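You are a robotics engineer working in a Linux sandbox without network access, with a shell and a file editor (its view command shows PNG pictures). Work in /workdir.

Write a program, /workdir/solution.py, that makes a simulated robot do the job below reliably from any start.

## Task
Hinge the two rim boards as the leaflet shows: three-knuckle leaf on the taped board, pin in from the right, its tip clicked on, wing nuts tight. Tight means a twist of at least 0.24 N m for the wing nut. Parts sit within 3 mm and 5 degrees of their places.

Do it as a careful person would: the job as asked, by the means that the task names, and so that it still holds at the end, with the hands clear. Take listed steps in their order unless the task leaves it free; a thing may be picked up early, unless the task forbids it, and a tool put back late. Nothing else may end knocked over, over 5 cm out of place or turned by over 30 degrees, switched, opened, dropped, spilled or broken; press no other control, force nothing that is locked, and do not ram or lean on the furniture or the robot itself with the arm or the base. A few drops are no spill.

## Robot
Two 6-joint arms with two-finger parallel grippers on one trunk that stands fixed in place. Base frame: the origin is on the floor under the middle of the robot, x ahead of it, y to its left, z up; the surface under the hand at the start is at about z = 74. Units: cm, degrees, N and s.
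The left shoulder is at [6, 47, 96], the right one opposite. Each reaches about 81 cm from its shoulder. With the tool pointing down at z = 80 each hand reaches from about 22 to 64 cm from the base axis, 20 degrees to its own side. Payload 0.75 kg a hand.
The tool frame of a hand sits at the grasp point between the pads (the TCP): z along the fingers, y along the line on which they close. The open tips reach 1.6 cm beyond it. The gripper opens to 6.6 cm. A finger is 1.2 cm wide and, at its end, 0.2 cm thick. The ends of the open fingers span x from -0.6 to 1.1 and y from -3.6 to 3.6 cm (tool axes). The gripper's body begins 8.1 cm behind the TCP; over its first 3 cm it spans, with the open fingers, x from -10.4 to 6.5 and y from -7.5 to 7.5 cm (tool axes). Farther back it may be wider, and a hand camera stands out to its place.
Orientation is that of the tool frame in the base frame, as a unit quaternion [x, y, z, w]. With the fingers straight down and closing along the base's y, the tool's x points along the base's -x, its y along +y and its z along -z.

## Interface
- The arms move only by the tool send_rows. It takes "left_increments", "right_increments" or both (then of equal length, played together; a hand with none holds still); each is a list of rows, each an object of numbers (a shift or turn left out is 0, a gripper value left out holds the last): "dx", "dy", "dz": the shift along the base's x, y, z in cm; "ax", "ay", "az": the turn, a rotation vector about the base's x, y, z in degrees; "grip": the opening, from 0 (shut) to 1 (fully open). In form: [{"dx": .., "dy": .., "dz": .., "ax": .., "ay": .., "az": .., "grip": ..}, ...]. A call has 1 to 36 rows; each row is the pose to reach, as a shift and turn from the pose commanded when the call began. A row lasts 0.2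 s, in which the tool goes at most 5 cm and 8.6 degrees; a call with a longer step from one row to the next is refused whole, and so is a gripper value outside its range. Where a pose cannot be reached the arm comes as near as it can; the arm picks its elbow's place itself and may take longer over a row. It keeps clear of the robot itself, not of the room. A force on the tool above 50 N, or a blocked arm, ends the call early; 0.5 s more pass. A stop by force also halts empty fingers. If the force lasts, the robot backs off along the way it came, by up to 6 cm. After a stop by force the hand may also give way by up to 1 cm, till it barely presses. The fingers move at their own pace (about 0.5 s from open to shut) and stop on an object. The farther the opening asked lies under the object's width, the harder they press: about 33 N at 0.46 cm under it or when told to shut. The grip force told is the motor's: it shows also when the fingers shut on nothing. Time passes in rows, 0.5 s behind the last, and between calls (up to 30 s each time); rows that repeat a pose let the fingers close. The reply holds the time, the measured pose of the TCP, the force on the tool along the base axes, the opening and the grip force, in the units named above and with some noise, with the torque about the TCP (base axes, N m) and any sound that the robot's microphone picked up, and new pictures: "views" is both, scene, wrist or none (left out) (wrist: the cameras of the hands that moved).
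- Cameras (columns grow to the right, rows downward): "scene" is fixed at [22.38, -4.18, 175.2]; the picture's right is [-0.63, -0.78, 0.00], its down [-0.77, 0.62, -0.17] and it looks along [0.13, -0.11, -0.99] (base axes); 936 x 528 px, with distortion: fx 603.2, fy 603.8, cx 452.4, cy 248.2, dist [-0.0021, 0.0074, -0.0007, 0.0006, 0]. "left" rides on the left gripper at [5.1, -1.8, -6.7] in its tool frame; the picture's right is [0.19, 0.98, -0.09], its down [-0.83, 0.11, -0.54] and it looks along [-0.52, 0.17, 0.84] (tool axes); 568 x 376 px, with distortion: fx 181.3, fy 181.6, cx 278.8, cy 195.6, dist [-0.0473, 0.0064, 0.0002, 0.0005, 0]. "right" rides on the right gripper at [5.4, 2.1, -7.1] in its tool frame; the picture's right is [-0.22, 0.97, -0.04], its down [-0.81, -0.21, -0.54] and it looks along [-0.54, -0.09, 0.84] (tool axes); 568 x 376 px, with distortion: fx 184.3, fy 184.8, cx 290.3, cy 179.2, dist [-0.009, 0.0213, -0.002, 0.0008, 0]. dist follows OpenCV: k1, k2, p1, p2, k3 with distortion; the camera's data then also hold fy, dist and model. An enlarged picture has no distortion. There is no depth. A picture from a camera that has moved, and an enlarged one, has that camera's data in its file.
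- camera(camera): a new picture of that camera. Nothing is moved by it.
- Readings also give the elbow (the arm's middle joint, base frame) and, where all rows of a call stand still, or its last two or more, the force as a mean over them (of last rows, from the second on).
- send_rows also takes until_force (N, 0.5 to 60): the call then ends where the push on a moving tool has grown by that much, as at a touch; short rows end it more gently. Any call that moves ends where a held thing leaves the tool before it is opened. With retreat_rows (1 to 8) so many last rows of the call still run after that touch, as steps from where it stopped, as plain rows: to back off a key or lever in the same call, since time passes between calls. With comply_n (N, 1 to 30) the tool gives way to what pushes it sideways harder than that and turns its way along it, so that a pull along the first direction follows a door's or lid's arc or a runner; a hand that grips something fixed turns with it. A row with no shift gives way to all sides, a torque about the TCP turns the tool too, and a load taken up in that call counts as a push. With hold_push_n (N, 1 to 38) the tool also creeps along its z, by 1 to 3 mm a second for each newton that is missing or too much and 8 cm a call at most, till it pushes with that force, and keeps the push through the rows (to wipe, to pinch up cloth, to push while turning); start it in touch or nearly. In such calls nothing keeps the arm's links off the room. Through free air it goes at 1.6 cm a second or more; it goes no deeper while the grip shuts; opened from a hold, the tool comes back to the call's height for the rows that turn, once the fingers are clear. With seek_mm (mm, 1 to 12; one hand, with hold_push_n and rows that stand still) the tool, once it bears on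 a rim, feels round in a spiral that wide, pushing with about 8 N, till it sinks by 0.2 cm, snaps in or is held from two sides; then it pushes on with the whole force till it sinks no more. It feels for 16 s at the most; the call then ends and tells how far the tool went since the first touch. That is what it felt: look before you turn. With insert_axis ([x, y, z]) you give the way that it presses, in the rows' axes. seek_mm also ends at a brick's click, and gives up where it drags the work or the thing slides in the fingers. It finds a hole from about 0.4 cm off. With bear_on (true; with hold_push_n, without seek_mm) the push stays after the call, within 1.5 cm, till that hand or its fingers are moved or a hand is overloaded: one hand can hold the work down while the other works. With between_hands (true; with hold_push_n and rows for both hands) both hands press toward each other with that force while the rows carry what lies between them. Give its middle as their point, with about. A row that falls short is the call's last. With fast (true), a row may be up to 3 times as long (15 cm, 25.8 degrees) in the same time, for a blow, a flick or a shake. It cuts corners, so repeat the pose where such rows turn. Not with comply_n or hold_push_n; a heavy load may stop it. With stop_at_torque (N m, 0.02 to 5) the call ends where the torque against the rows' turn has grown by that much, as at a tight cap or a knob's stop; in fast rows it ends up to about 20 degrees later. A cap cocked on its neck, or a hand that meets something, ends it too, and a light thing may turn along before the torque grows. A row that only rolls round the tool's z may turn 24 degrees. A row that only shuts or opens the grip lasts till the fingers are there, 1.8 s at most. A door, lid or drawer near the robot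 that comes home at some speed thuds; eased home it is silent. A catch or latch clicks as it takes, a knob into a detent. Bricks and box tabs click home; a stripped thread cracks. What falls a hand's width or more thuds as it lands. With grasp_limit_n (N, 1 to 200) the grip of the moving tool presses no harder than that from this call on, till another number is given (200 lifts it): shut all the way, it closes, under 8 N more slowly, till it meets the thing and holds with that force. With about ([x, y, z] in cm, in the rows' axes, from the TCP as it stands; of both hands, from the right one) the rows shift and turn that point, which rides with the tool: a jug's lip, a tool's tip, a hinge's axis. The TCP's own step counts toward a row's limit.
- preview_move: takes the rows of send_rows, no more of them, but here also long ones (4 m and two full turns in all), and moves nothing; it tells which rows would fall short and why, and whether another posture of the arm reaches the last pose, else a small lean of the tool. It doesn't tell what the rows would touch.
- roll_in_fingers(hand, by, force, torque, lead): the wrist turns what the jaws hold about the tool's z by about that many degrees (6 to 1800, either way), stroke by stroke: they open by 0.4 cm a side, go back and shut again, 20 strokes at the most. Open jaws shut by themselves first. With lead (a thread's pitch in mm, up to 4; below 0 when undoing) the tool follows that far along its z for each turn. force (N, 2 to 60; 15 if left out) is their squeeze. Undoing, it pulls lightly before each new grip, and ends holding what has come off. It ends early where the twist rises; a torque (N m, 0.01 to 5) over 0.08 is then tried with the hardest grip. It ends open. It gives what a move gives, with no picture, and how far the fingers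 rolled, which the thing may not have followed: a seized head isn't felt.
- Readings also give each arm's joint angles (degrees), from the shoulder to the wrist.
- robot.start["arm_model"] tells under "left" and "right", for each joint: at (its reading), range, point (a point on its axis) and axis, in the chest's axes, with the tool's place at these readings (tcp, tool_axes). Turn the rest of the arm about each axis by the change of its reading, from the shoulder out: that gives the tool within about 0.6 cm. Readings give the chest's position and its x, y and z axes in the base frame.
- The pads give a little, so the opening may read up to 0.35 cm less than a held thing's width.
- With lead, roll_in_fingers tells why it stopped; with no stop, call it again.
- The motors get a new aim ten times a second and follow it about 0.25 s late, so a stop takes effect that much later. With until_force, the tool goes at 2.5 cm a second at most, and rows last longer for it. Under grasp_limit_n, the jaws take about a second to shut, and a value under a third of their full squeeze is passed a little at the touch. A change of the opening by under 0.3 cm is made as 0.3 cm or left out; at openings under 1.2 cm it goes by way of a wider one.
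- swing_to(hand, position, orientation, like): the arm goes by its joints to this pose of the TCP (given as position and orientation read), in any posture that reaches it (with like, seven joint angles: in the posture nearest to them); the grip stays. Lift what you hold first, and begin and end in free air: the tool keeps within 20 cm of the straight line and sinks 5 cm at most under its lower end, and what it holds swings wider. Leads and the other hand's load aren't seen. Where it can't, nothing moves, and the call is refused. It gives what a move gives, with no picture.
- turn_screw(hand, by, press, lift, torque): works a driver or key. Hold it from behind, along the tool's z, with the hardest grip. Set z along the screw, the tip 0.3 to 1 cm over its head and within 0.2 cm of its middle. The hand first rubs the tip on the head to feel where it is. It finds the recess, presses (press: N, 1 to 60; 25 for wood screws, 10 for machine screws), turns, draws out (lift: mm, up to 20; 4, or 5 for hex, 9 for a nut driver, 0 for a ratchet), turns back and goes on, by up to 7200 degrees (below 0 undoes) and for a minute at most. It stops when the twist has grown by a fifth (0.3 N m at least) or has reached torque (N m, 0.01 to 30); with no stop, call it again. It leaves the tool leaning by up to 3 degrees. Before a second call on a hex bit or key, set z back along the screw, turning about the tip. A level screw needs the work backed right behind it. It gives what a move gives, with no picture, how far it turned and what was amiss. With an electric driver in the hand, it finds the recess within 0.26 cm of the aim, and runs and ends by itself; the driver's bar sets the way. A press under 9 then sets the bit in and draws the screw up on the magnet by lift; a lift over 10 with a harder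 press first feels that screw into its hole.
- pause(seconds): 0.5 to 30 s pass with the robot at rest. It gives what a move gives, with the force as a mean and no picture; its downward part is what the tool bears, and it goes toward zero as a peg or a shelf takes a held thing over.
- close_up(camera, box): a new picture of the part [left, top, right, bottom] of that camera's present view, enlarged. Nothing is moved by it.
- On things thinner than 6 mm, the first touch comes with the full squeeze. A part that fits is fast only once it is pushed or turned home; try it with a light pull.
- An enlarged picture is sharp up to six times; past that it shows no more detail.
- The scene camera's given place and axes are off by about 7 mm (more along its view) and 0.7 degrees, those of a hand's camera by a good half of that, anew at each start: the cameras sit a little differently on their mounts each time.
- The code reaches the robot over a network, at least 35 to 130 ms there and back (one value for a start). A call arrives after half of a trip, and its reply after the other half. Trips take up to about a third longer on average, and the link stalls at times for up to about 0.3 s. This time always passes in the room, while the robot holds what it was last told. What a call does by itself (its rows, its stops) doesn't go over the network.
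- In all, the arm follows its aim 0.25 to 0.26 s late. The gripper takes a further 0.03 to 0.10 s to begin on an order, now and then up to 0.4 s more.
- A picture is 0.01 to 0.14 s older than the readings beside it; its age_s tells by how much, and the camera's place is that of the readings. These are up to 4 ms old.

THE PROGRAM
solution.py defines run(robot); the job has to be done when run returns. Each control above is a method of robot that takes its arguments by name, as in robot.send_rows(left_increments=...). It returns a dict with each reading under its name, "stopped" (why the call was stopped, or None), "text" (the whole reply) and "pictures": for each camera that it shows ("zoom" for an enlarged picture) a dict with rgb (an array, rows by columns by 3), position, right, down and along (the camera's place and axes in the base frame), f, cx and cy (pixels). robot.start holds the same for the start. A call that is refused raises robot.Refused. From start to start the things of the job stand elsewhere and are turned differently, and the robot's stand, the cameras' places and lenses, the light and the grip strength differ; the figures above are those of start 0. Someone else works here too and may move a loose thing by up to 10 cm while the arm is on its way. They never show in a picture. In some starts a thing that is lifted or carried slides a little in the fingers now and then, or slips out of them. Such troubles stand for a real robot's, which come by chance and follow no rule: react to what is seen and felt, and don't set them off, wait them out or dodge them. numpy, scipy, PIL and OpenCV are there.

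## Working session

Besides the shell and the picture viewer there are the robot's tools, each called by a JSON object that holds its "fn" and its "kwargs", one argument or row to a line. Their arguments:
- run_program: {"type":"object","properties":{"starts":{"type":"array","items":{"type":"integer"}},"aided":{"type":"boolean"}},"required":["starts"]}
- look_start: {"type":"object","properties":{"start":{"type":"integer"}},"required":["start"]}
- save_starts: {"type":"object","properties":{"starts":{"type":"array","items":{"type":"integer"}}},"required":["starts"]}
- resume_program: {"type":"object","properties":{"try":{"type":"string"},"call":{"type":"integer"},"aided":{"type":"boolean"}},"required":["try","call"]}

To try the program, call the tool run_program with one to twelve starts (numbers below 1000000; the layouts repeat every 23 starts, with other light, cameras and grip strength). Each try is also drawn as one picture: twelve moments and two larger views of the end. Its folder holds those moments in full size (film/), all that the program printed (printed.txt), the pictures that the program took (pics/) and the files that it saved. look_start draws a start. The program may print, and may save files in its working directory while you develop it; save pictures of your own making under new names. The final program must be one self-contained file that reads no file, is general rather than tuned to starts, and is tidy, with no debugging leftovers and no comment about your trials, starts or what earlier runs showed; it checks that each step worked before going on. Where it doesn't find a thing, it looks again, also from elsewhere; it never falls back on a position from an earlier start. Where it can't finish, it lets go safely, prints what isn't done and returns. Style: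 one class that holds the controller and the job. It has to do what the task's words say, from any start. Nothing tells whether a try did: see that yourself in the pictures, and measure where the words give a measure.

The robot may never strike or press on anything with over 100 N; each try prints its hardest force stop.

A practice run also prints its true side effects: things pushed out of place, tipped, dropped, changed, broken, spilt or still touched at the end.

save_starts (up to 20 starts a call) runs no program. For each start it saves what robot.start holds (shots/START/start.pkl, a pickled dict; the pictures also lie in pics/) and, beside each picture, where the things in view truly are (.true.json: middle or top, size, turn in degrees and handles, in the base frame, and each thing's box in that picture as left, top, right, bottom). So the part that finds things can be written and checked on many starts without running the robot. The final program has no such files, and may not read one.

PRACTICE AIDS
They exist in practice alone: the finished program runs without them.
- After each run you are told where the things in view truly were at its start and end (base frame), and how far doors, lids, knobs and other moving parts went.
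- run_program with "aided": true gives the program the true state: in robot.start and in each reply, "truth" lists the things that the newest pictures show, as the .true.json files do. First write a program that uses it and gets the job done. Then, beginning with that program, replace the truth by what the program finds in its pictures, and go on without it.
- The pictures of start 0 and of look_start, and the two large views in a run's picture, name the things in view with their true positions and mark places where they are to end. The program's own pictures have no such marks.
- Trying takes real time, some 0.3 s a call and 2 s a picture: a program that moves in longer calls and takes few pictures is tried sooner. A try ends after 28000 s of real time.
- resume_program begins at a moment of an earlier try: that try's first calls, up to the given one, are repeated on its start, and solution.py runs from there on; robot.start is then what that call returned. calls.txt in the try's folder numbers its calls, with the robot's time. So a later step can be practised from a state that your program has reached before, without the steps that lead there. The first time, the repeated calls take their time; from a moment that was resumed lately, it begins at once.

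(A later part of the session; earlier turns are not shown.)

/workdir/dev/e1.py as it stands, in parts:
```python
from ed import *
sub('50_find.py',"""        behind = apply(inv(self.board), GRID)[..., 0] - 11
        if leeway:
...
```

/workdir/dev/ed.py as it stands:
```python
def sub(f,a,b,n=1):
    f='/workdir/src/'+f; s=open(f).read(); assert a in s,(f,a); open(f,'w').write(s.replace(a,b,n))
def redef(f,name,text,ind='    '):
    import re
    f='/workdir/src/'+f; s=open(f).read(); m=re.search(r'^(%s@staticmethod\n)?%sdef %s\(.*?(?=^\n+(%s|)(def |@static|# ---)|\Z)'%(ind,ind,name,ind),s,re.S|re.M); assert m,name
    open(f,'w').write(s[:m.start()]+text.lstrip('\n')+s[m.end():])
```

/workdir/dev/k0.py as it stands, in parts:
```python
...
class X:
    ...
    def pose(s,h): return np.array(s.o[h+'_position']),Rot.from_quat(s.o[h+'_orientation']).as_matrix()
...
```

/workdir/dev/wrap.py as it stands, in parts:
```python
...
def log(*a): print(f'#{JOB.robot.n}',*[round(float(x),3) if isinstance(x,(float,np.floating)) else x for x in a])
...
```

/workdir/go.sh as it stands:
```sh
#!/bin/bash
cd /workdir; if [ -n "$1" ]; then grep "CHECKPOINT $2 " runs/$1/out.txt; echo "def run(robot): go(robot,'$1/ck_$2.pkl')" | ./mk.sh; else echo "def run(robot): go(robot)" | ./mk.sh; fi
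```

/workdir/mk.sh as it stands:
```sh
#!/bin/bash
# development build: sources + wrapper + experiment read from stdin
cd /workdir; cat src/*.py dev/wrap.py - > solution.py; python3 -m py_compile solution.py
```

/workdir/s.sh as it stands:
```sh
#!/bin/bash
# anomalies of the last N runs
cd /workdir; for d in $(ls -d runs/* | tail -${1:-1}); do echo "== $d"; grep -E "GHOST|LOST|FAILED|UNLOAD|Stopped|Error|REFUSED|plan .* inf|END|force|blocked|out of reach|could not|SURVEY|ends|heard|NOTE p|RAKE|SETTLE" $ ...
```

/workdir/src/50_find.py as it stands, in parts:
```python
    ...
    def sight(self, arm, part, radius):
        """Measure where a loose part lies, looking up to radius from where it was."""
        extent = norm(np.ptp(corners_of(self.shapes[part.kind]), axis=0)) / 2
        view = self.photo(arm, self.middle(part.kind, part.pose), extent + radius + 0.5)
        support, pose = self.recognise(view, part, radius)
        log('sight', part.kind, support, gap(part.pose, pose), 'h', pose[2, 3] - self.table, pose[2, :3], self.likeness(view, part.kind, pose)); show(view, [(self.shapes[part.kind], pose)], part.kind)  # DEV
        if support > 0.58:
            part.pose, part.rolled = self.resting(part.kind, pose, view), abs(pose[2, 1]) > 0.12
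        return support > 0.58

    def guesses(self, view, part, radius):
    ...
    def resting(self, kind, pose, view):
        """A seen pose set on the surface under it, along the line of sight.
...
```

```bash
cd /workdir && cat dev/wrap.py; cat > /tmp/t.py <<'E'
import glob,re,cv2,numpy as np
for d in sorted(glob.glob('/workdir/runs/06[02]*')+glob.glob('/workdir/runs/05[48]*')):
    out=[]
    for l in open(d+'/out.txt'):
        m=re.match(r'#(\d+) +sight tip ([\d.-]+)',l)
        if m and float(m[2])>0.58:
            f=d+'/o/%04d_tip.jpg'%int(m[1]); im=cv2.imread(f)
            if im is None: continue
            im=im.astype(float); g=(im[...,1]-np.maximum(im[...,0],im[...,2]))>25
            if g.sum()<10: continue
            ys,xs=np.nonzero(g); hull=cv2.convexHull(np.c_[xs,ys]); mask=np.zeros(g.shape,'u1'); cv2.fillConvexPoly(mask,hull,1); mask=cv2.erode(mask,np.ones((7,7)))>0
            if mask.sum()<5: continue
            c=np.median(im[mask][:,::-1]/1.3,axis=0); out.append((float(m[2]),np.log((c[0]+6)/(c[2]+6))))
    t=[b for s,b in out if s>0.85]; f=[(round(s,2),round(float(b),2)) for s,b in out if s<=0.85]
    if t: print(d[-12:],'%.2f %.2f'%(min(t),max(t)),f)
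E
python3 /tmp/t.py
```

```text
# ======== development wrapper
import pickle, sys, time, os, traceback, copy
np.set_printoptions(precision=2,suppress=True,linewidth=200)
class Rec:
    def __init__(s,robot,n=0):
        s._r=robot; s.start=robot.start; s.Refused=robot.Refused; s.n=n; s.calls=[]
    def __getattr__(s,name):
        def f(**kw):
            try: o=getattr(s._r,name)(**kw)
            except s.Refused as e: print('  REFUSED',name,e); raise
            s.n+=1; s.calls.append((s.n,name,kw,{k:v for k,v in o.items() if k!='pictures'}))
            if o.get('truth'): s.truth=o['truth']
            ex=[l for l in o['text'].split('\n') if not l.startswith(('left_','right_','chest','t:','left joints','right joints','taken','stops so far')) and 'times; it has' not in l and 'mean' not in l]
            if ex: print(f'  #{s.n}',ex)
            return o
        return f
def log(*a): print(f'#{JOB.robot.n}',*[round(float(x),3) if isinstance(x,(float,np.floating)) else x for x in a])
_photo=StageHinge.photo
def photo(self,arm,target,radius):
    v=_photo(self,arm,target,radius); v.n=self.robot.n; v.cam=arm.name if arm else 'scene'
    os.makedirs('v',exist_ok=True)
    pickle.dump(dict(vars(v),rgb=cv2.imencode('.jpg',v.rgb.astype('u1'),[1,97,cv2.IMWRITE_JPEG_SAMPLING_FACTOR,cv2.IMWRITE_JPEG_SAMPLING_FACTOR_444])[1],tools=[self.tool(a) for a in self.arms],widths=[self.width(a) for a in self.arms],board=self.board,size=self.size),open(f'v/{v.n:04d}.pkl','wb'))
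    return v
StageHinge.photo=photo
def show(view,items,tag=''):
    im=np.clip(view.rgb[:,:,::-1]*1.25,0,255).astype('u1').copy()
    for sh,T in items:
        T=inv(view.pose)@T; p,_=outline(view,sh,T,500)
        for u in project(view,apply(T,p)): im[int(round(u[1])),int(round(u[0]))]=(0,255,0)
    os.makedirs('o',exist_ok=True); cv2.imwrite(f'o/{view.n:04d}_{tag}.jpg',im)
def checkpoint(tag):
    d={k:v for k,v in vars(JOB).items() if k!='robot'}
    pickle.dump((JOB.robot.n,d),open(f'ck_{tag}.pkl','wb')); log('CHECKPOINT',tag,'t',JOB.state['t'],'real',round(time.time()-T0))
def begin(robot,resume=None):
    global JOB,T0
    T0=time.time(); sys.stdout=open('out.txt','w',buffering=1)
    if resume:
        n,d=pickle.load(open('/workdir/runs/'+resume,'rb')); JOB=StageHinge.__new__(StageHinge); vars(JOB).update(d); JOB.robot=Rec(robot,n); JOB.resize(JOB.size); [vars(p).setdefault("unseen",0) for p in JOB.loose]
    else: JOB=StageHinge(Rec(robot))
    return JOB
def upgrade(j):
    j.table=j.board[2,3]-3.7*j.size; j.loose,j.fitted,j.ghosts=[],[],[]; j.bare=np.zeros(GRID.shape[:2],bool); j.heights=j.ceiling=np.full(GRID.shape[:2],85.0,np.float32)
def tr(name,near):
    c=[t for t in JOB.robot.truth if name in t['name']] if isinstance(JOB.robot.truth,list) else JOB.robot.truth
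    t=min(c,key=lambda t:norm(np.array(t['centre'])-near)) if c else None
    return t and (t['centre'],t['yaw'],t['tilt'],t['foot_top_z'])
def st(a,tag=''):
    j=JOB; T=inv(j.board)@j.tool(a); log(tag,'tool',T[:3,3],'load',apply(T,a.load.hold[:3,3]) if a.load else '','F',np.array(j.state[a.name+'_force']),np.array(j.state[a.name+'_torque']),'w',j.width(a))
_play=StageHinge.play
def play(self,moves,grip=None,**o):
    r=_play(self,moves,grip,**o)
    with open('lags.txt','a') as f:
        for a,_ in moves:
            if a.aim is not None: print(self.robot.n,a.side,*a.aim,*self.joints(a),*self.state[a.name+'_force'],*self.state[a.name+'_torque'],file=f)
    return r
StageHinge.play=play
def go(robot,ck=None):
    j=begin(robot,ck)
    if ck and 'ck_cal' in ck: upgrade(j)
    j.heard=''; j.random=getattr(j,'random',np.random.default_rng(0)); j.done=len(j.fitted)
    for a in j.arms: a.bearing=None
    try:
        if ck and 'ck_cal' in ck: j.align_scene(); j.survey(); checkpoint('s0')
        j.run()
    except Exception: traceback.print_exc(file=sys.stdout)
    log('END',j.done,'t',j.state['t'],'real',round(time.time()-T0))
def mid(robot,ck,n,steps,setup=None):
    j=begin(robot,ck); j.robot.n=n; j.state=robot.start; j.heard=''; j.done=len(j.fitted)
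    for a in j.arms: a.aim=None; a.parked=False; a.bearing=None
    _a=StageHinge.agenda; StageHinge.agenda=lambda s:_a(s)[:steps]
    try:
        if setup: setup(j)
        j.run()
    except Exception: traceback.print_exc(file=sys.stdout)
    log('END',j.done,'t',j.state['t'],'real',round(time.time()-T0))
054_start152 1.90 1.96 []
054_start153 2.09 2.17 []
054_start154 1.00 2.36 [(0.67, 1.04), (0.6, 1.16), (0.81, 1.13), (0.64, 1.15), (0.58, 1.03), (0.63, 1.17), (0.66, 1.17), (0.62, 1.03), (0.72, 1.17), (0.63, 1.03), (0.67, 1.16), (0.62, 1.03), (0.7, 1.17), (0.63, 1.03), (0.63, 1.17), (0.62, 1.03), (0.66, 1.17), (0.62, 1.02), (0.68, 1.16), (0.65, 1.17), (0.62, 1.04), (0.66, 1.16), (0.64, 1.03), (0.68, 1.16), (0.69, 1.16), (0.67, 1.17), (0.63, 1.03), (0.84, 1.15), (0.69, 1.17), (0.62, 1.02), (0.67, 1.17), (0.68, 1.16), (0.58, 1.03), (0.64, 1.18), (0.66, 1.17), (0.61, 1.02), (0.66, 1.17), (0.64, 1.04), (0.68, 1.18), (0.65, 1.04), (0.64, 1.16), (0.67, 1.17), (0.62, 1.03), (0.64, 1.21), (0.66, 1.18), (0.64, 1.16), (0.68, 1.17), (0.66, 1.16), (0.65, 1.18)]
054_start157 2.63 2.63 []
054_start159 1.81 1.99 []
054_start160 2.13 3.15 []
054_start163 2.54 2.59 []
054_start167 2.16 2.83 [(0.82, 2.63)]
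054_start174 2.34 2.66 [(0.77, 0.36)]
058_start180 1.26 1.31 []
058_start182 1.72 1.82 [(0.81, 1.86), (0.79, 1.69)]
058_start183 1.97 2.17 []
058_start190 1.50 1.64 [(0.76, 1.54), (0.81, 1.67)]
058_start197 1.92 1.96 []
058_start198 1.50 1.73 []
058_start200 1.64 1.76 []
060_start203 1.96 2.02 []
060_start205 1.78 1.85 [(0.81, 1.81)]
060_start206 2.41 2.77 []
060_start220 1.28 1.33 []
060_start222 1.51 1.57 []
060_start223 1.49 1.51 []
062_start230 1.63 1.66 [(0.77, 1.78)]
062_start231 2.73 2.99 []
062_start232 1.96 2.00 [(0.6, 0.99), (0.59, 1.16), (0.68, 1.25), (0.59, 1.23), (0.65, 1.2), (0.7, 1.29), (0.67, 1.2), (0.69, 1.24), (0.59, 1.21), (0.71, 1.3), (0.59, 1.15), (0.81, 1.22), (0.66, 1.29)]
062_start233 2.12 2.19 []
062_start234 2.88 2.95 []
062_start235 2.54 2.56 []
062_start236 2.50 2.85 []
062_start237 2.79 3.18 [(0.8, 1.2)]
062_start238 2.54 2.64 []
062_start239 1.75 1.78 []
062_start245 2.18 2.32 []
062_start251 1.55 1.61 [(0.81, 1.54), (0.82, 1.41)]
```

```bash
cd /workdir && python3 - <<'E'
import sys; sys.path.insert(0,'dev')
from ed import *
sub('50_find.py','''        """Measure where a loose part lies, looking up to radius from where it was."""
''','''        """Measure where a loose part lies, looking up to radius from where it was.

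        The tip's plain outline also suits knots and screw heads, so it has to fit better.
        """
''')
sub('50_find.py','''        if support > 0.58:
            part.pose, part.rolled = self.resting(part.kind, pose, view), abs(pose[2, 1]) > 0.12
        return support > 0.58
''','''        if support < (0.72 if part.kind == "tip" else 0.58):
            return False
        part.pose, part.rolled = self.resting(part.kind, pose, view), abs(pose[2, 1]) > 0.12
        return True
''')
E
./go.sh; du -sh runs; df -h /workdir | tail -1
```

```text
10G	runs
/dev/vda        252G   12G   70G  15% /
```

{"fn": "run_program", "kwargs": {
  "starts": [240,241,242,243,244,246,247,248,249,250,252,258]
}}

```text
start 240: the program ran to its end; ended at 2585 s after 1331 calls; force stops 0; side effects: none; picture: runs/063_start240/film.png
truly, at the start (base frame, cm): three-knuckle stage hinge leaf middle [29.7, 20.9, 76.7], turned 1.0 degrees; two-knuckle stage hinge leaf middle [41.6, 19.0, 76.7], turned 61.0 degrees; ball-head pin middle [31.5, -6.1, 75.6], turned -13.0 degrees; pin tip middle [30.1, 4.1, 74.8], turned -66.0 degrees; wing nut middle [38.7, -4.6, 74.7], turned 126.0 degrees; wing nut middle [41.6, -15.4, 74.7], turned -167.0 degrees; wing nut middle [43.9, -4.0, 74.7], turned 129.0 degrees; wing nut middle [56.4, -13.0, 74.7], turned -39.0 degrees; leaf rest middle [35.6, 20.3, 75.0], turned -100.0 degrees; pin rest middle [31.3, -6.3, 75.0], turned -103.0 degrees; cross screwdriver middle [39.8, 36.7, 75.5], turned 2.0 degrees; cross-head screw middle [34.7, 42.9, 76.0], turned -78.0 degrees; cross-head screw middle [38.2, 43.6, 76.0], turned -78.0 degrees; cross-head screw middle [41.6, 44.3, 76.0], turned -78.0 degrees; screw block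 middle [39.9, 44.0, 75.0], turned -78.0 degrees; cross-head screw middle [45.1, 45.1, 76.0], turned -78.0 degrees
truly, at the end (base frame, cm): three-knuckle stage hinge leaf middle [49.4, 6.8, 78.9], turned -81.0 degrees; two-knuckle stage hinge leaf middle [44.7, 6.1, 78.9], turned -81.0 degrees; ball-head pin middle [47.1, 6.1, 79.0], turned -171.0 degrees; pin tip middle [46.1, 12.2, 79.0], turned -172.0 degrees; wing nut middle [43.9, 2.8, 79.4], turned 150.0 degrees; wing nut middle [51.1, 3.9, 79.4], turned 131.0 degrees; wing nut middle [50.1, 10.1, 79.4], turned 91.0 degrees; wing nut middle [42.9, 8.9, 79.4], turned 92.0 degrees; cross-head screw middle [34.7, 42.9, 76.0], turned -78.0 degrees; cross-head screw middle [38.2, 43.6, 76.0], turned -78.0 degrees; wedge middle [23.7, 56.0, 74.9], turned -2.0 degrees; cross-head screw middle [41.6, 44.3, 76.0], turned -78.0 degrees; screw block middle [39.9, 44.0, 75.0], turned -78.0 degrees; cross screwdriver middle [39.8, 36.7, 75.5], turned 2.0 degrees; cross-head screw middle [45.1, 45.1, 76.0], turned -78.0 degrees; eye hook middle [22.5, 71.6, 76.2], turned -103.0 degrees

start 241: the program ran to its end; ended at 3164 s after 1814 calls; force stops 0; side effects: none; picture: runs/063_start241/film.png
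truly, at the start (base frame, cm): three-knuckle stage hinge leaf middle [42.8, 12.8, 76.5], turned 101.0 degrees; two-knuckle stage hinge leaf middle [52.8, 20.3, 76.5], turned -63.0 degrees; ball-head pin middle [32.2, -12.2, 75.5], turned -176.0 degrees; pin tip middle [33.6, 4.6, 74.9], turned -140.0 degrees; wing nut middle [39.1, -9.4, 74.6], turned 30.0 degrees; wing nut middle [47.7, -19.7, 74.6], turned -180.0 degrees; wing nut middle [54.3, -13.9, 74.6], turned 160.0 degrees; wing nut middle [43.4, -17.1, 74.6], turned -89.0 degrees; pin rest middle [32.3, -12.4, 74.9], turned -86.0 degrees; leaf rest middle [48.0, 16.4, 74.8], turned -55.0 degrees; cross screwdriver middle [48.0, 30.3, 75.5], turned -6.0 degrees; cross-head screw middle [53.1, 39.0, 76.0], turned -84.0 degrees
truly, at the end (base frame, cm): three-knuckle stage hinge leaf middle [55.1, -0.8, 78.7], turned -95.0 degrees; two-knuckle stage hinge leaf middle [50.5, -0.5, 78.7], turned -94.0 degrees; ball-head pin middle [52.8, -1.0, 78.8], turned 176.0 degrees; pin tip middle [53.3, 5.0, 78.8], turned -5.0 degrees; wing nut middle [49.0, -3.6, 79.1], turned 128.0 degrees; wing nut middle [56.2, -4.0, 79.1], turned 166.0 degrees; wing nut middle [56.6, 2.1, 79.1], turned 55.0 degrees; wing nut middle [49.5, 2.5, 79.1], turned -136.0 degrees; wedge middle [43.5, 44.5, 74.8], turned -29.0 degrees; eye hook middle [39.3, 67.2, 76.2], turned -79.0 degrees; cross screwdriver middle [48.0, 30.3, 75.5], turned -6.0 degrees; cross-head screw middle [53.1, 39.0, 76.0], turned -84.0 degrees; cross-head screw middle [56.8, 39.4, 76.0], turned -84.0 degrees; screw block middle [58.6, 39.6, 75.0], turned -84.0 degrees; cross-head screw middle [60.5, 39.8, 76.0], turned -84.0 degrees; pin rest middle [31.1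, -12.7, 74.9], turned -93.0 degrees

start 242: the program ran to its end; ended at 2970 s after 1732 calls; force stops 1, the hardest at 50 N; side effects: none; picture: runs/063_start242/film.png
truly, at the start (base frame, cm): three-knuckle stage hinge leaf middle [55.6, 16.9, 77.2], turned -131.0 degrees; two-knuckle stage hinge leaf middle [67.2, 16.4, 77.2], turned 83.0 degrees; ball-head pin middle [37.4, -13.0, 76.2], turned -6.0 degrees; pin tip middle [46.0, 7.1, 75.6], turned -65.0 degrees; wing nut middle [49.1, -16.9, 75.4], turned -118.0 degrees; wing nut middle [41.7, -24.3, 75.4], turned -6.0 degrees; wing nut middle [56.0, -14.1, 75.4], turned 40.0 degrees; wing nut middle [60.1, -30.0, 75.4], turned -174.0 degrees; pin rest middle [37.6, -13.6, 75.7], turned -148.0 degrees; cross screwdriver middle [57.6, 26.1, 76.2], turned -11.0 degrees
truly, at the end (base frame, cm): three-knuckle stage hinge leaf middle [57.6, -5.3, 79.3], turned -100.0 degrees; two-knuckle stage hinge leaf middle [53.2, -4.6, 79.3], turned -99.0 degrees; ball-head pin middle [55.3, -5.2, 79.4], turned 171.0 degrees; pin tip middle [56.3, 0.5, 79.4], turned -18.0 degrees; wing nut middle [51.5, -7.4, 79.7], turned -72.0 degrees; wing nut middle [59.2, -2.6, 79.7], turned -113.0 degrees; wing nut middle [58.3, -8.4, 79.7], turned 96.0 degrees; wing nut middle [52.4, -1.6, 79.7], turned -92.0 degrees; wedge middle [48.5, 43.4, 75.6], turned 21.0 degrees; cross-head screw middle [54.1, 35.8, 76.7], turned -114.0 degrees; cross-head screw middle [57.3, 34.4, 76.7], turned -114.0 degrees; screw block middle [58.9, 33.7, 75.7], turned -114.0 degrees; pin rest middle [37.6, -13.6, 75.7], turned -148.0 degrees; cross-head screw middle [60.5, 33.0, 76.7], turned -114.0 degrees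; cross screwdriver middle [57.6, 26.1, 76.2], turned -11.0 degrees; cross-head screw middle [63.7, 31.6, 76.7], turned -114.0 degrees

start 243: the program ran to its end; ended at 2016 s after 1156 calls; force stops 0; side effects: none; picture: runs/063_start243/film.png
truly, at the start (base frame, cm): three-knuckle stage hinge leaf middle [42.5, 23.4, 75.6], turned 150.0 degrees; two-knuckle stage hinge leaf middle [53.1, 22.2, 75.6], turned 126.0 degrees; ball-head pin middle [28.6, -0.1, 74.5], turned -6.0 degrees; pin tip middle [34.2, 15.4, 73.8], turned -32.0 degrees; wing nut middle [31.8, -10.9, 73.7], turned -165.0 degrees; wing nut middle [32.1, -17.5, 73.7], turned 22.0 degrees; wing nut middle [58.4, -10.2, 73.7], turned 66.0 degrees; wing nut middle [40.7, -22.3, 73.7], turned 104.0 degrees; pin rest middle [28.6, -0.3, 74.0], turned -96.0 degrees; leaf rest middle [47.9, 22.3, 74.0], turned -96.0 degrees; cross screwdriver middle [49.3, 32.2, 74.6], turned -8.0 degrees; cross-head screw middle [46.3, 41.0, 75.0], turned -89.0 degrees; cross-head screw middle [49.7, 41.0, 75.0], turned -89.0 degrees; cross-head screw middle [53.1, 41.1, 75.0], turned -89.0 degrees; screw block middle [51.4, 41.1, 74.1], turned -89.0 degrees; cross-head screw middle [56.4, 41.1, 75.0], turned -89.0 degrees
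truly, at the end (base frame, cm): three-knuckle stage hinge leaf middle [49.8, -0.2, 77.4], turned -99.0 degrees; two-knuckle stage hinge leaf middle [45.7, 0.4, 77.4], turned -98.0 degrees; ball-head pin middle [47.7, -0.2, 77.4], turned -9.0 degrees; pin tip middle [48.6, 5.2, 77.4], turned 52.0 degrees; wing nut middle [45.0, 3.2, 77.8], turned -171.0 degrees; wing nut middle [50.6, -3.1, 77.8], turned -34.0 degrees; wing nut middle [44.3, -2.2, 77.8], turned -52.0 degrees; wing nut middle [51.3, 2.3, 77.8], turned -9.0 degrees; cross-head screw middle [46.3, 41.0, 75.0], turned -89.0 degrees; wedge middle [45.4, 51.6, 73.9], turned -8.0 degrees; cross-head screw middle [49.7, 41.0, 75.0], turned -89.0 degrees; screw block middle [51.4, 41.1, 74.1], turned -89.0 degrees; eye hook middle [38.6, 69.3, 75.2], turned -128.0 degrees; cross screwdriver middle [49.3, 32.2, 74.6], turned -8.0 degrees; cross-head screw middle [53.1, 41.1, 75.0], turned -89.0 degrees; cross-head screw middle [56.4, 41.1, 75.0], turned -89.0 degrees

start 244: the program ran to its end; ended at 2304 s after 1448 calls; force stops 0; side effects: none; picture: runs/063_start244/film.png
truly, at the start (base frame, cm): three-knuckle stage hinge leaf middle [41.7, 23.0, 77.0], turned -45.0 degrees; two-knuckle stage hinge leaf middle [52.6, 25.4, 77.0], turned -66.0 degrees; ball-head pin middle [32.0, -8.8, 75.9], turned -172.0 degrees; pin tip middle [29.7, 6.2, 75.3], turned -151.0 degrees; wing nut middle [36.8, -0.7, 75.0], turned 55.0 degrees; wing nut middle [41.3, -17.4, 75.0], turned 75.0 degrees; wing nut middle [57.4, -9.2, 75.0], turned 166.0 degrees; wing nut middle [47.1, -12.4, 75.0], turned -123.0 degrees; leaf rest middle [47.4, 24.0, 75.3], turned -77.0 degrees; cross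 screwdriver middle [42.2, 33.3, 76.0], turned 9.0 degrees; pin rest middle [32.2, -9.1, 75.4], turned -82.0 degrees; cross-head screw middle [43.3, 44.9, 76.5], turned -97.0 degrees; cross-head screw middle [47.1, 44.4, 76.5], turned -97.0 degrees; cross-head screw middle [50.9, 43.9, 76.5], turned -97.0 degrees; screw block middle [49.0, 44.1, 75.4], turned -97.0 degrees; cross-head screw middle [54.7, 43.4, 76.5], turned -97.0 degrees
truly, at the end (base frame, cm): three-knuckle stage hinge leaf middle [52.9, 4.4, 79.1], turned -86.0 degrees; two-knuckle stage hinge leaf middle [48.4, 4.0, 79.1], turned -85.0 degrees; ball-head pin middle [50.7, 3.9, 79.1], turned 5.0 degrees; pin tip middle [50.2, 9.9, 79.1], turned 5.0 degrees; wing nut middle [54.5, 1.5, 79.5], turned 56.0 degrees; wing nut middle [53.9, 7.5, 79.5], turned -139.0 degrees; wing nut middle [46.9, 6.8, 79.5], turned -172.0 degrees; wing nut middle [47.5, 0.8, 79.5], turned -128.0 degrees; wedge middle [31.7, 47.9, 75.3], turned 22.0 degrees; eye hook middle [29.7, 59.6, 76.8], turned -57.0 degrees; cross-head screw middle [43.3, 44.9, 76.5], turned -97.0 degrees; cross-head screw middle [47.1, 44.4, 76.5], turned -97.0 degrees; cross screwdriver middle [42.2, 33.3, 76.0], turned 9.0 degrees; screw block middle [49.0, 44.1, 75.4], turned -97.0 degrees; cross-head screw middle [50.9, 43.9, 76.5], turned -97.0 degrees; cross-head screw middle [54.7, 43.4, 76.5], turned -97.0 degrees

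start 246: the program ran to its end; ended at 2283 s after 1348 calls; force stops 0; side effects: none; picture: runs/063_start246/film.png
truly, at the start (base frame, cm): three-knuckle stage hinge leaf middle [46.8, 13.5, 76.4], turned 95.0 degrees; two-knuckle stage hinge leaf middle [60.4, 11.8, 76.4], turned -77.0 degrees; ball-head pin middle [29.8, -19.4, 75.5], turned -10.0 degrees; pin tip middle [38.9, -6.8, 74.7], turned 170.0 degrees; wing nut middle [36.7, -18.3, 74.5], turned -164.0 degrees; wing nut middle [46.0, -34.1, 74.5], turned -23.0 degrees; wing nut middle [48.5, -20.4, 74.5], turned 51.0 degrees; wing nut middle [44.0, -25.1, 74.5], turned -4.0 degrees; pin rest middle [29.7, -19.6, 74.9], turned -100.0 degrees; leaf rest middle [53.6, 12.7, 74.7], turned -102.0 degrees; cross screwdriver middle [47.9, 24.3, 75.3], turned -12.0 degrees
truly, at the end (base frame, cm): three-knuckle stage hinge leaf middle [54.2, -9.4, 78.7], turned -100.0 degrees; two-knuckle stage hinge leaf middle [49.5, -8.7, 78.7], turned -99.0 degrees; ball-head pin middle [51.8, -9.3, 78.8], turned 170.0 degrees; pin tip middle [52.9, -3.2, 78.8], turned -8.0 degrees; wing nut middle [47.7, -11.5, 79.2], turned 117.0 degrees; wing nut middle [56.0, -6.6, 79.2], turned 98.0 degrees; wing nut middle [54.9, -12.7, 79.2], turned 157.0 degrees; wing nut middle [48.8, -5.4, 79.2], turned 111.0 degrees; wedge middle [43.5, 37.5, 74.7], turned -27.0 degrees; eye hook middle [50.2, 52.9, 76.0], turned -73.0 degrees; pin rest middle [29.8, -19.7, 74.9], turned -99.0 degrees; cross screwdriver middle [47.9, 24.3, 75.3], turned -12.0 degrees; cross-head screw middle [57.6, 28.3, 75.8], turned -85.0 degrees; hanger block middle [64.3, 59.3, 78.1], turned 171.0 degrees; cross-head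 screw middle [61.0, 28.6, 75.8], turned -85.0 degrees

start 247: the program ran to its end; ended at 2014 s after 1164 calls; force stops 0; side effects: none; picture: runs/063_start247/film.png
truly, at the start (base frame, cm): three-knuckle stage hinge leaf middle [43.7, 9.5, 77.4], turned 72.0 degrees; two-knuckle stage hinge leaf middle [53.5, 6.8, 77.4], turned -72.0 degrees; ball-head pin middle [26.9, -14.8, 76.4], turned -8.0 degrees; pin tip middle [29.6, 6.1, 75.6], turned -57.0 degrees; wing nut middle [31.3, -23.0, 75.5], turned -5.0 degrees; wing nut middle [25.8, -33.2, 75.5], turned 14.0 degrees; wing nut middle [38.9, -27.5, 75.5], turned -92.0 degrees; wing nut middle [48.1, -33.6, 75.5], turned -64.0 degrees; leaf rest middle [48.4, 7.8, 75.7], turned -103.0 degrees; pin rest middle [26.7, -15.1, 75.8], turned -98.0 degrees; cross screwdriver middle [49.7, 17.8, 76.4], turned -12.0 degrees; cross-head screw middle [50.5, 27.0, 76.9], turned -108.0 degrees; cross-head screw middle [54.1, 25.8, 76.9], turned -108.0 degrees; cross-head screw middle [57.6, 24.6, 76.9], turned -108.0 degrees; screw block middle [55.8, 25.2, 75.9], turned -108.0 degrees; cross-head screw middle [61.2, 23.4, 76.9], turned -108.0 degrees
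truly, at the end (base frame, cm): three-knuckle stage hinge leaf middle [49.4, -14.3, 79.7], turned -103.0 degrees; two-knuckle stage hinge leaf middle [44.9, -13.4, 79.7], turned -102.0 degrees; ball-head pin middle [47.1, -14.1, 79.8], turned 166.0 degrees; pin tip middle [48.5, -8.1, 79.7], turned 159.0 degrees; wing nut middle [44.2, -10.1, 80.1], turned 114.0 degrees; wing nut middle [42.9, -16.2, 80.1], turned -166.0 degrees; wing nut middle [50.1, -17.7, 80.1], turned -160.0 degrees; wing nut middle [51.3, -11.6, 80.1], turned -153.0 degrees; wedge middle [44.9, 35.4, 75.7], turned -19.0 degrees; eye hook middle [48.8, 54.5, 77.2], turned -114.0 degrees; cross-head screw middle [50.5, 27.0, 76.9], turned -108.0 degrees; pin rest middle [26.8, -15.1, 75.8], turned -97.0 degrees; cross-head screw middle [54.1, 25.8, 76.9], turned -108.0 degrees; hanger block middle [62.4, 53.9, 79.5], turned 168.0 degrees; cross screwdriver middle [49.7, 17.8, 76.4], turned -12.0 degrees; screw block middle [55.8, 25.2, 75.9], turned -108.0 degrees

start 248: the program ran to its end; ended at 2448 s after 1342 calls; force stops 0; side effects: none; picture: runs/063_start248/film.png
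truly, at the start (base frame, cm): three-knuckle stage hinge leaf middle [48.9, 5.2, 77.1], turned -155.0 degrees; two-knuckle stage hinge leaf middle [60.1, 1.8, 77.1], turned -144.0 degrees; ball-head pin middle [35.4, -15.4, 76.2], turned 21.0 degrees; pin tip middle [35.0, -7.5, 75.6], turned 119.0 degrees; wing nut middle [49.3, -23.7, 75.4], turned 172.0 degrees; wing nut middle [32.8, -27.7, 75.4], turned -42.0 degrees; wing nut middle [46.0, -19.0, 75.4], turned 149.0 degrees; wing nut middle [47.5, -33.8, 75.4], turned 91.0 degrees; pin rest middle [35.4, -15.7, 75.7], turned -69.0 degrees; leaf rest middle [55.0, 3.6, 75.6], turned -109.0 degrees; cross screwdriver middle [53.8, 16.9, 76.4], turned -20.0 degrees; cross-head screw middle [54.5, 27.3, 76.8], turned -114.0 degrees; cross-head screw middle [57.9, 25.8, 76.8], turned -114.0 degrees; screw block middle [56.2, 26.5, 75.8], turned -114.0 degrees; cross-head screw middle [61.3, 24.3, 76.8], turned -114.0 degrees; leaflet middle [73.9, -20.2, 87.5], turned -100.0 degrees
truly, at the end (base frame, cm): three-knuckle stage hinge leaf middle [51.7, -11.5, 79.1], turned -103.0 degrees; two-knuckle stage hinge leaf middle [47.6, -10.5, 79.1], turned -102.0 degrees; ball-head pin middle [49.6, -11.3, 79.2], turned -12.0 degrees; pin tip middle [50.8, -6.0, 79.2], turned 167.0 degrees; wing nut middle [52.3, -14.5, 79.5], turned -96.0 degrees; wing nut middle [53.5, -9.0, 79.5], turned -95.0 degrees; wing nut middle [47.1, -7.6, 79.5], turned -77.0 degrees; wing nut middle [45.9, -13.1, 79.5], turned -38.0 degrees; wedge middle [48.3, 42.9, 75.7], turned -39.0 degrees; eye hook middle [50.5, 57.4, 77.1], turned -107.0 degrees; cross-head screw middle [51.1, 28.8, 76.8], turned -114.0 degrees; pin rest middle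 [35.5, -15.7, 75.7], turned -69.0 degrees; cross-head screw middle [54.5, 27.3, 76.8], turned -114.0 degrees; screw block middle [56.2, 26.5, 75.8], turned -114.0 degrees; cross-head screw middle [57.9, 25.8, 76.8], turned -114.0 degrees; hanger block middle [64.2, 59.0, 79.4], turned -148.0 degrees

start 249: the program ran to its end; ended at 2355 s after 1216 calls; force stops 0; side effects: none; picture: runs/063_start249/film.png
truly, at the start (base frame, cm): three-knuckle stage hinge leaf middle [49.1, 18.9, 75.9], turned 57.0 degrees; two-knuckle stage hinge leaf middle [58.0, 17.2, 75.9], turned -113.0 degrees; ball-head pin middle [37.7, -5.6, 74.8], turned 6.0 degrees; pin tip middle [42.4, 12.4, 74.0], turned -8.0 degrees; wing nut middle [35.1, -17.4, 73.9], turned -48.0 degrees; wing nut middle [47.5, -13.2, 73.9], turned 81.0 degrees; wing nut middle [56.8, -19.5, 73.9], turned -81.0 degrees; wing nut middle [49.8, -22.5, 73.9], turned 131.0 degrees; pin rest middle [37.7, -5.8, 74.2], turned -84.0 degrees; leaf rest middle [53.3, 18.2, 74.2], turned -103.0 degrees
truly, at the end (base frame, cm): three-knuckle stage hinge leaf middle [55.3, 1.6, 77.9], turned -95.0 degrees; two-knuckle stage hinge leaf middle [50.8, 1.9, 77.9], turned -95.0 degrees; ball-head pin middle [53.0, 1.5, 78.0], turned -5.0 degrees; pin tip middle [53.6, 7.3, 78.0], turned -7.0 degrees; wing nut middle [56.7, 4.4, 78.3], turned 114.0 degrees; wing nut middle [56.3, -1.6, 78.3], turned 56.0 degrees; wing nut middle [49.8, 4.9, 78.3], turned 112.0 degrees; wing nut middle [49.3, -1.0, 78.3], turned 21.0 degrees; wedge middle [45.3, 52.8, 74.2], turned 27.0 degrees; cross screwdriver middle [51.1, 36.1, 74.9], turned -39.0 degrees; cross-head screw middle [53.2, 43.1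, 75.4], turned -113.0 degrees; eye hook middle [40.1, 70.8, 75.6], turned -95.0 degrees; cross-head screw middle [56.7, 41.6, 75.4], turned -113.0 degrees; screw block middle [58.5, 40.9, 74.3], turned -113.0 degrees; cross-head screw middle [60.3, 40.2, 75.4], turned -113.0 degrees; cross-head screw middle [63.8, 38.7, 75.4], turned -113.0 degrees

start 250: the program ran to its end; ended at 2890 s after 1629 calls; force stops 1, the hardest at 50 N; side effects: none; picture: runs/063_start250/film.png
truly, at the start (base frame, cm): three-knuckle stage hinge leaf middle [53.4, 14.7, 76.2], turned -100.0 degrees; two-knuckle stage hinge leaf middle [64.9, 13.7, 76.2], turned 86.0 degrees; ball-head pin middle [38.1, -18.6, 75.2], turned 14.0 degrees; pin tip middle [42.3, 6.5, 74.6], turned 110.0 degrees; wing nut middle [48.7, -20.3, 74.4], turned 46.0 degrees; wing nut middle [40.4, -29.4, 74.4], turned -60.0 degrees; wing nut middle [53.2, -14.3, 74.4], turned 126.0 degrees; wing nut middle [51.5, -27.6, 74.4], turned 55.0 degrees; pin rest middle [38.1, -18.8, 74.7], turned -76.0 degrees; leaf rest middle [58.4, 14.1, 74.7], turned -95.0 degrees; cross screwdriver middle [55.2, 25.1, 75.3], turned -20.0 degrees; cross-head screw middle [54.2, 33.1, 75.8], turned -77.0 degrees; cross-head screw middle [57.7, 33.9, 75.8], turned -77.0 degrees; screw block middle [59.5, 34.3, 74.8], turned -77.0 degrees; cross-head screw middle [61.2, 34.7, 75.8], turned -77.0 degrees
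truly, at the end (base frame, cm): three-knuckle stage hinge leaf middle [56.8, -5.4, 78.0], turned -95.0 degrees; two-knuckle stage hinge leaf middle [52.8, -5.0, 78.0], turned -95.0 degrees; ball-head pin middle [54.7, -5.6, 78.1], turned 175.0 degrees; pin tip middle [55.2, -0.1, 78.1], turned 172.0 degrees; wing nut middle [58.2, -2.9, 78.4], turned 48.0 degrees; wing nut middle [57.7, -8.2, 78.4], turned 12.0 degrees; wing nut middle [51.9, -2.3, 78.4], turned 32.0 degrees; wing nut middle [51.4, -7.7, 78.4], turned -8.0 degrees; wedge middle [48.9, 45.3, 74.7], turned 9.0 degrees; eye hook middle [51.5, 58.0, 76.0], turned -121.0 degrees; pin rest middle [38.2, -18.8, 74.7], turned -75.0 degrees; cross screwdriver middle [55.2, 25.1, 75.3], turned -20.0 degrees; screw block middle [59.5, 34.3, 74.8], turned -77.0 degrees; hanger block middle [62.2, 63.8, 78.3], turned -5.0 degrees

start 252: the program ran to its end; ended at 2572 s after 1396 calls; force stops 0; side effects: none; picture: runs/063_start252/film.png
truly, at the start (base frame, cm): three-knuckle stage hinge leaf middle [37.2, 18.5, 76.3], turned 91.0 degrees; two-knuckle stage hinge leaf middle [48.9, 19.6, 76.3], turned 73.0 degrees; ball-head pin middle [31.7, -19.8, 75.2], turned 158.0 degrees; pin tip middle [31.8, 2.9, 74.6], turned 147.0 degrees; wing nut middle [33.1, -7.7, 74.4], turned -141.0 degrees; wing nut middle [39.6, -19.0, 74.4], turned -98.0 degrees; wing nut middle [44.9, -12.4, 74.4], turned -87.0 degrees; wing nut middle [46.4, -17.1, 74.4], turned -97.0 degrees; leaf rest middle [43.6, 18.7, 74.6], turned -89.0 degrees; pin rest middle [31.9, -20.7, 74.7], turned -59.0 degrees; cross screwdriver middle [34.4, 27.8, 75.4], turned 0.0 degrees; cross-head screw middle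 [36.5, 36.5, 75.8], turned -91.0 degrees; cross-head screw middle [40.3, 36.5, 75.8], turned -91.0 degrees; screw block middle [42.2, 36.5, 74.8], turned -91.0 degrees; leaflet middle [72.3, 0.4, 87.5], turned -91.0 degrees
truly, at the end (base frame, cm): three-knuckle stage hinge leaf middle [47.5, -2.0, 78.3], turned -86.0 degrees; two-knuckle stage hinge leaf middle [43.1, -2.4, 78.3], turned -86.0 degrees; ball-head pin middle [45.4, -2.5, 78.4], turned -176.0 degrees; pin tip middle [45.0, 3.2, 78.4], turned -176.0 degrees; wing nut middle [48.5, 1.0, 78.7], turned 137.0 degrees; wing nut middle [49.0, -4.9, 78.7], turned 79.0 degrees; wing nut middle [42.2, -5.4, 78.7], turned 99.0 degrees; wing nut middle [41.7, 0.4, 78.7], turned 117.0 degrees; wedge middle [27.5, 48.5, 74.6], turned 63.0 degrees; eye hook middle [30.7, 58.6, 76.1], turned -63.0 degrees; cross-head screw middle [36.5, 36.5, 75.8], turned -91.0 degrees; cross-head screw middle [40.3, 36.5, 75.8], turned -91.0 degrees; cross-head screw middle [44.1, 36.5, 75.8], turned -91.0 degrees; screw block middle [42.2, 36.5, 74.8], turned -91.0 degrees; cross screwdriver middle [34.4, 27.8, 75.4], turned 0.0 degrees; cross-head screw middle [47.9, 36.4, 75.8], turned -91.0 degrees

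start 258: the program ran to its end; ended at 1919 s after 1143 calls; force stops 0; side effects: none; picture: runs/063_start258/film.png
truly, at the start (base frame, cm): three-knuckle stage hinge leaf middle [37.5, 22.4, 75.8], turned -153.0 degrees; two-knuckle stage hinge leaf middle [49.2, 22.7, 75.8], turned 95.0 degrees; ball-head pin middle [28.3, -3.5, 74.7], turned -170.0 degrees; pin tip middle [29.6, 12.0, 73.9], turned 0.0 degrees; wing nut middle [35.7, -15.5, 73.8], turned -77.0 degrees; wing nut middle [25.6, -13.2, 73.8], turned 174.0 degrees; wing nut middle [45.4, -3.2, 73.8], turned 45.0 degrees; wing nut middle [53.8, -17.8, 73.8], turned -165.0 degrees; leaf rest middle [42.6, 22.4, 74.1], turned -85.0 degrees; pin rest middle [28.4, -3.7, 74.1], turned -80.0 degrees; cross screwdriver middle [37.6, 31.8, 74.6], turned 19.0 degrees; cross-head screw middle [42.3, 40.8, 75.1], turned -65.0 degrees; cross-head screw middle [45.4, 42.3, 75.1], turned -65.0 degrees; leaflet middle [69.7, 1.6, 87.1], turned -89.0 degrees; screw block middle [47.0, 43.0, 74.1], turned -65.0 degrees; cross-head screw middle [48.5, 43.7, 75.1], turned -65.0 degrees
truly, at the end (base frame, cm): three-knuckle stage hinge leaf middle [46.7, 5.2, 77.7], turned -90.0 degrees; two-knuckle stage hinge leaf middle [42.4, 5.1, 77.7], turned -90.0 degrees; ball-head pin middle [44.5, 4.9, 77.8], turned -180.0 degrees; pin tip middle [44.5, 10.6, 77.7], turned 25.0 degrees; wing nut middle [41.1, 7.9, 78.1], turned 175.0 degrees; wing nut middle [47.9, 8.0, 78.1], turned -173.0 degrees; wing nut middle [41.2, 2.1, 78.1], turned -173.0 degrees; wing nut middle [48.0, 2.3, 78.1], turned 158.0 degrees; wedge middle [25.7, 52.0, 74.0], turned 33.0 degrees; cross-head screw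 middle [42.3, 40.8, 75.1], turned -65.0 degrees; cross-head screw middle [45.4, 42.3, 75.1], turned -65.0 degrees; eye hook middle [23.8, 64.8, 75.3], turned -90.0 degrees; cross screwdriver middle [37.6, 31.8, 74.6], turned 19.0 degrees; screw block middle [47.0, 43.0, 74.1], turned -65.0 degrees; cross-head screw middle [48.5, 43.7, 75.1], turned -65.0 degrees; cross-head screw middle [51.6, 45.2, 75.1], turned -65.0 degrees
```

```bash
cd /workdir; ./s.sh 12 600
```

```text
== runs/063_start240
#98 SURVEY| #385 ['heard: snap']|#401 inf nut|#401 RAKE 2.217|#446 NOTE pick blocked|#472 NOTE pick blocked|#475 inf nut|#475 RAKE 1.679| #880 ['left OOR the arm is stretched; short by 0.0 cm and 4.0 degrees)']| #1070 ["left OOR the arm can't take that pose from this posture; short by 0.0 cm and 4.0 degrees)"]|#1076 inf nut|#1076 RAKE 1.187|#1087 inf nut|#1087 RAKE 1.014|#1097 inf nut|#1097 RAKE 1.378|#1107 inf nut|#1107 RAKE 1.157|#1117 inf nut|#1117 RAKE 1.081|#1329 SETTLE 0.016|#1331 END 9 t 2585.2 real 2279|

== runs/063_start241
#98 SURVEY|#222 NOTE pick blocked|#251 NOTE pick blocked|#288 NOTE pick blocked|#323 NOTE pick blocked|#359 NOTE pick blocked|#392 NOTE pick blocked|#427 NOTE pick blocked|#464 NOTE pick blocked| #812 ['heard: snap']|#1812 SETTLE -0.007|#1814 END 9 t 3163.9 real 2671|

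== runs/063_start242
#97 SURVEY|#225 OFFER FAILED leaf2|#356 GHOST tip [45.48 6.8 75.62]|#385 SURVEY|#497 OFFER FAILED tip|#525 OFFER FAILED tip|#552 OFFER FAILED tip|#579 OFFER FAILED tip|#579 UNLOAD tip 1.38| #689 ['heard: snap']| #764 ['(right hand) 50 N|#962 inf nut|#962 RAKE 2.447|#1038 LOST AT PICK 2.04 3.25|#1730 SETTLE -0.002|#1732 END 9 t 2970.1 real 2652|

== runs/063_start243
#99 SURVEY|#149 OFFER FAILED leaf3|#217 OFFER FAILED leaf2|#239 OFFER FAILED leaf2| #464 ['heard: snap']|#972 inf nut|#972 RAKE 3.443|#1153 SETTLE -0.07|#1156 END 9 t 2016.0 real 1943|

== runs/063_start244
#99 SURVEY|#257 OFFER FAILED pin|#313 OFFER FAILED pin|#365 OFFER FAILED pin|#424 OFFER FAILED pin|#424 UNLOAD pin 1.4|#602 OFFER FAILED tip| #660 ['heard: snap']|#1077 LOST AT PICK 0.9 3.321|#1082 inf nut|#1082 RAKE 2.339|#1446 SETTLE 0.006|#1448 END 9 t 2303.9 real 2092|

== runs/063_start246
#97 SURVEY|#136 NOTE pick blocked|#153 NOTE pick blocked|#310 OFFER FAILED leaf2|#458 GHOST tip [38.28 -7. 74.71]|#489 SURVEY|#574 OFFER FAILED tip| #625 ['heard: snap']|#1217 OFFER FAILED nut|#1242 OFFER FAILED nut|#1346 SETTLE -0.004|#1348 END 9 t 2283.0 real 2071|

== runs/063_start247
#99 SURVEY| #489 ['heard: snap']|#1162 SETTLE 0.021|#1164 END 9 t 2013.7 real 1850|

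== runs/063_start248
#97 SURVEY|#176 OFFER FAILED leaf3|#228 NOTE pick blocked|#260 NOTE pick blocked| #593 ['heard: snap']|#1340 SETTLE 0.003|#1342 END 9 t 2447.6 real 2270|

== runs/063_start249
#99 SURVEY|#325 GHOST tip [42.37 12.4 73.92]|#354 SURVEY| #472 ['heard: snap']|#1214 SETTLE 0.014|#1216 END 9 t 2354.6 real 2105|

== runs/063_start250
#99 SURVEY|#190 OFFER FAILED leaf3| #420 ['(right hand) 50 N| #567 ['heard: snap']|#1627 SETTLE -0.044|#1629 END 9 t 2890.0 real 2736|

== runs/063_start252
#97 SURVEY|#111 LOST AT PICK 0.0 1.636| #442 ['heard: snap']|#457 inf nut|#457 RAKE 0.838|#1112 inf nut|#1112 RAKE 1.072|#1126 inf nut|#1126 RAKE 0.856|#1149 GHOST nut [ 38.2 -19.45 74.22]|#1178 SURVEY| #1385 ["right OOR the arm can't take that pose from this posture; short by 0.0 cm and 4.0 degrees)"]|#1394 SETTLE -0.062|#1396 END 9 t 2571.8 real 2402|

== runs/063_start258
#98 SURVEY| #416 ['heard: snap']|#431 inf nut|#431 RAKE 0.963|#612 GHOST nut [46.05 -2.92 73.77]|#641 SURVEY|#1140 SETTLE -0.005|#1143 END 9 t 1918.9 real 1844|
```

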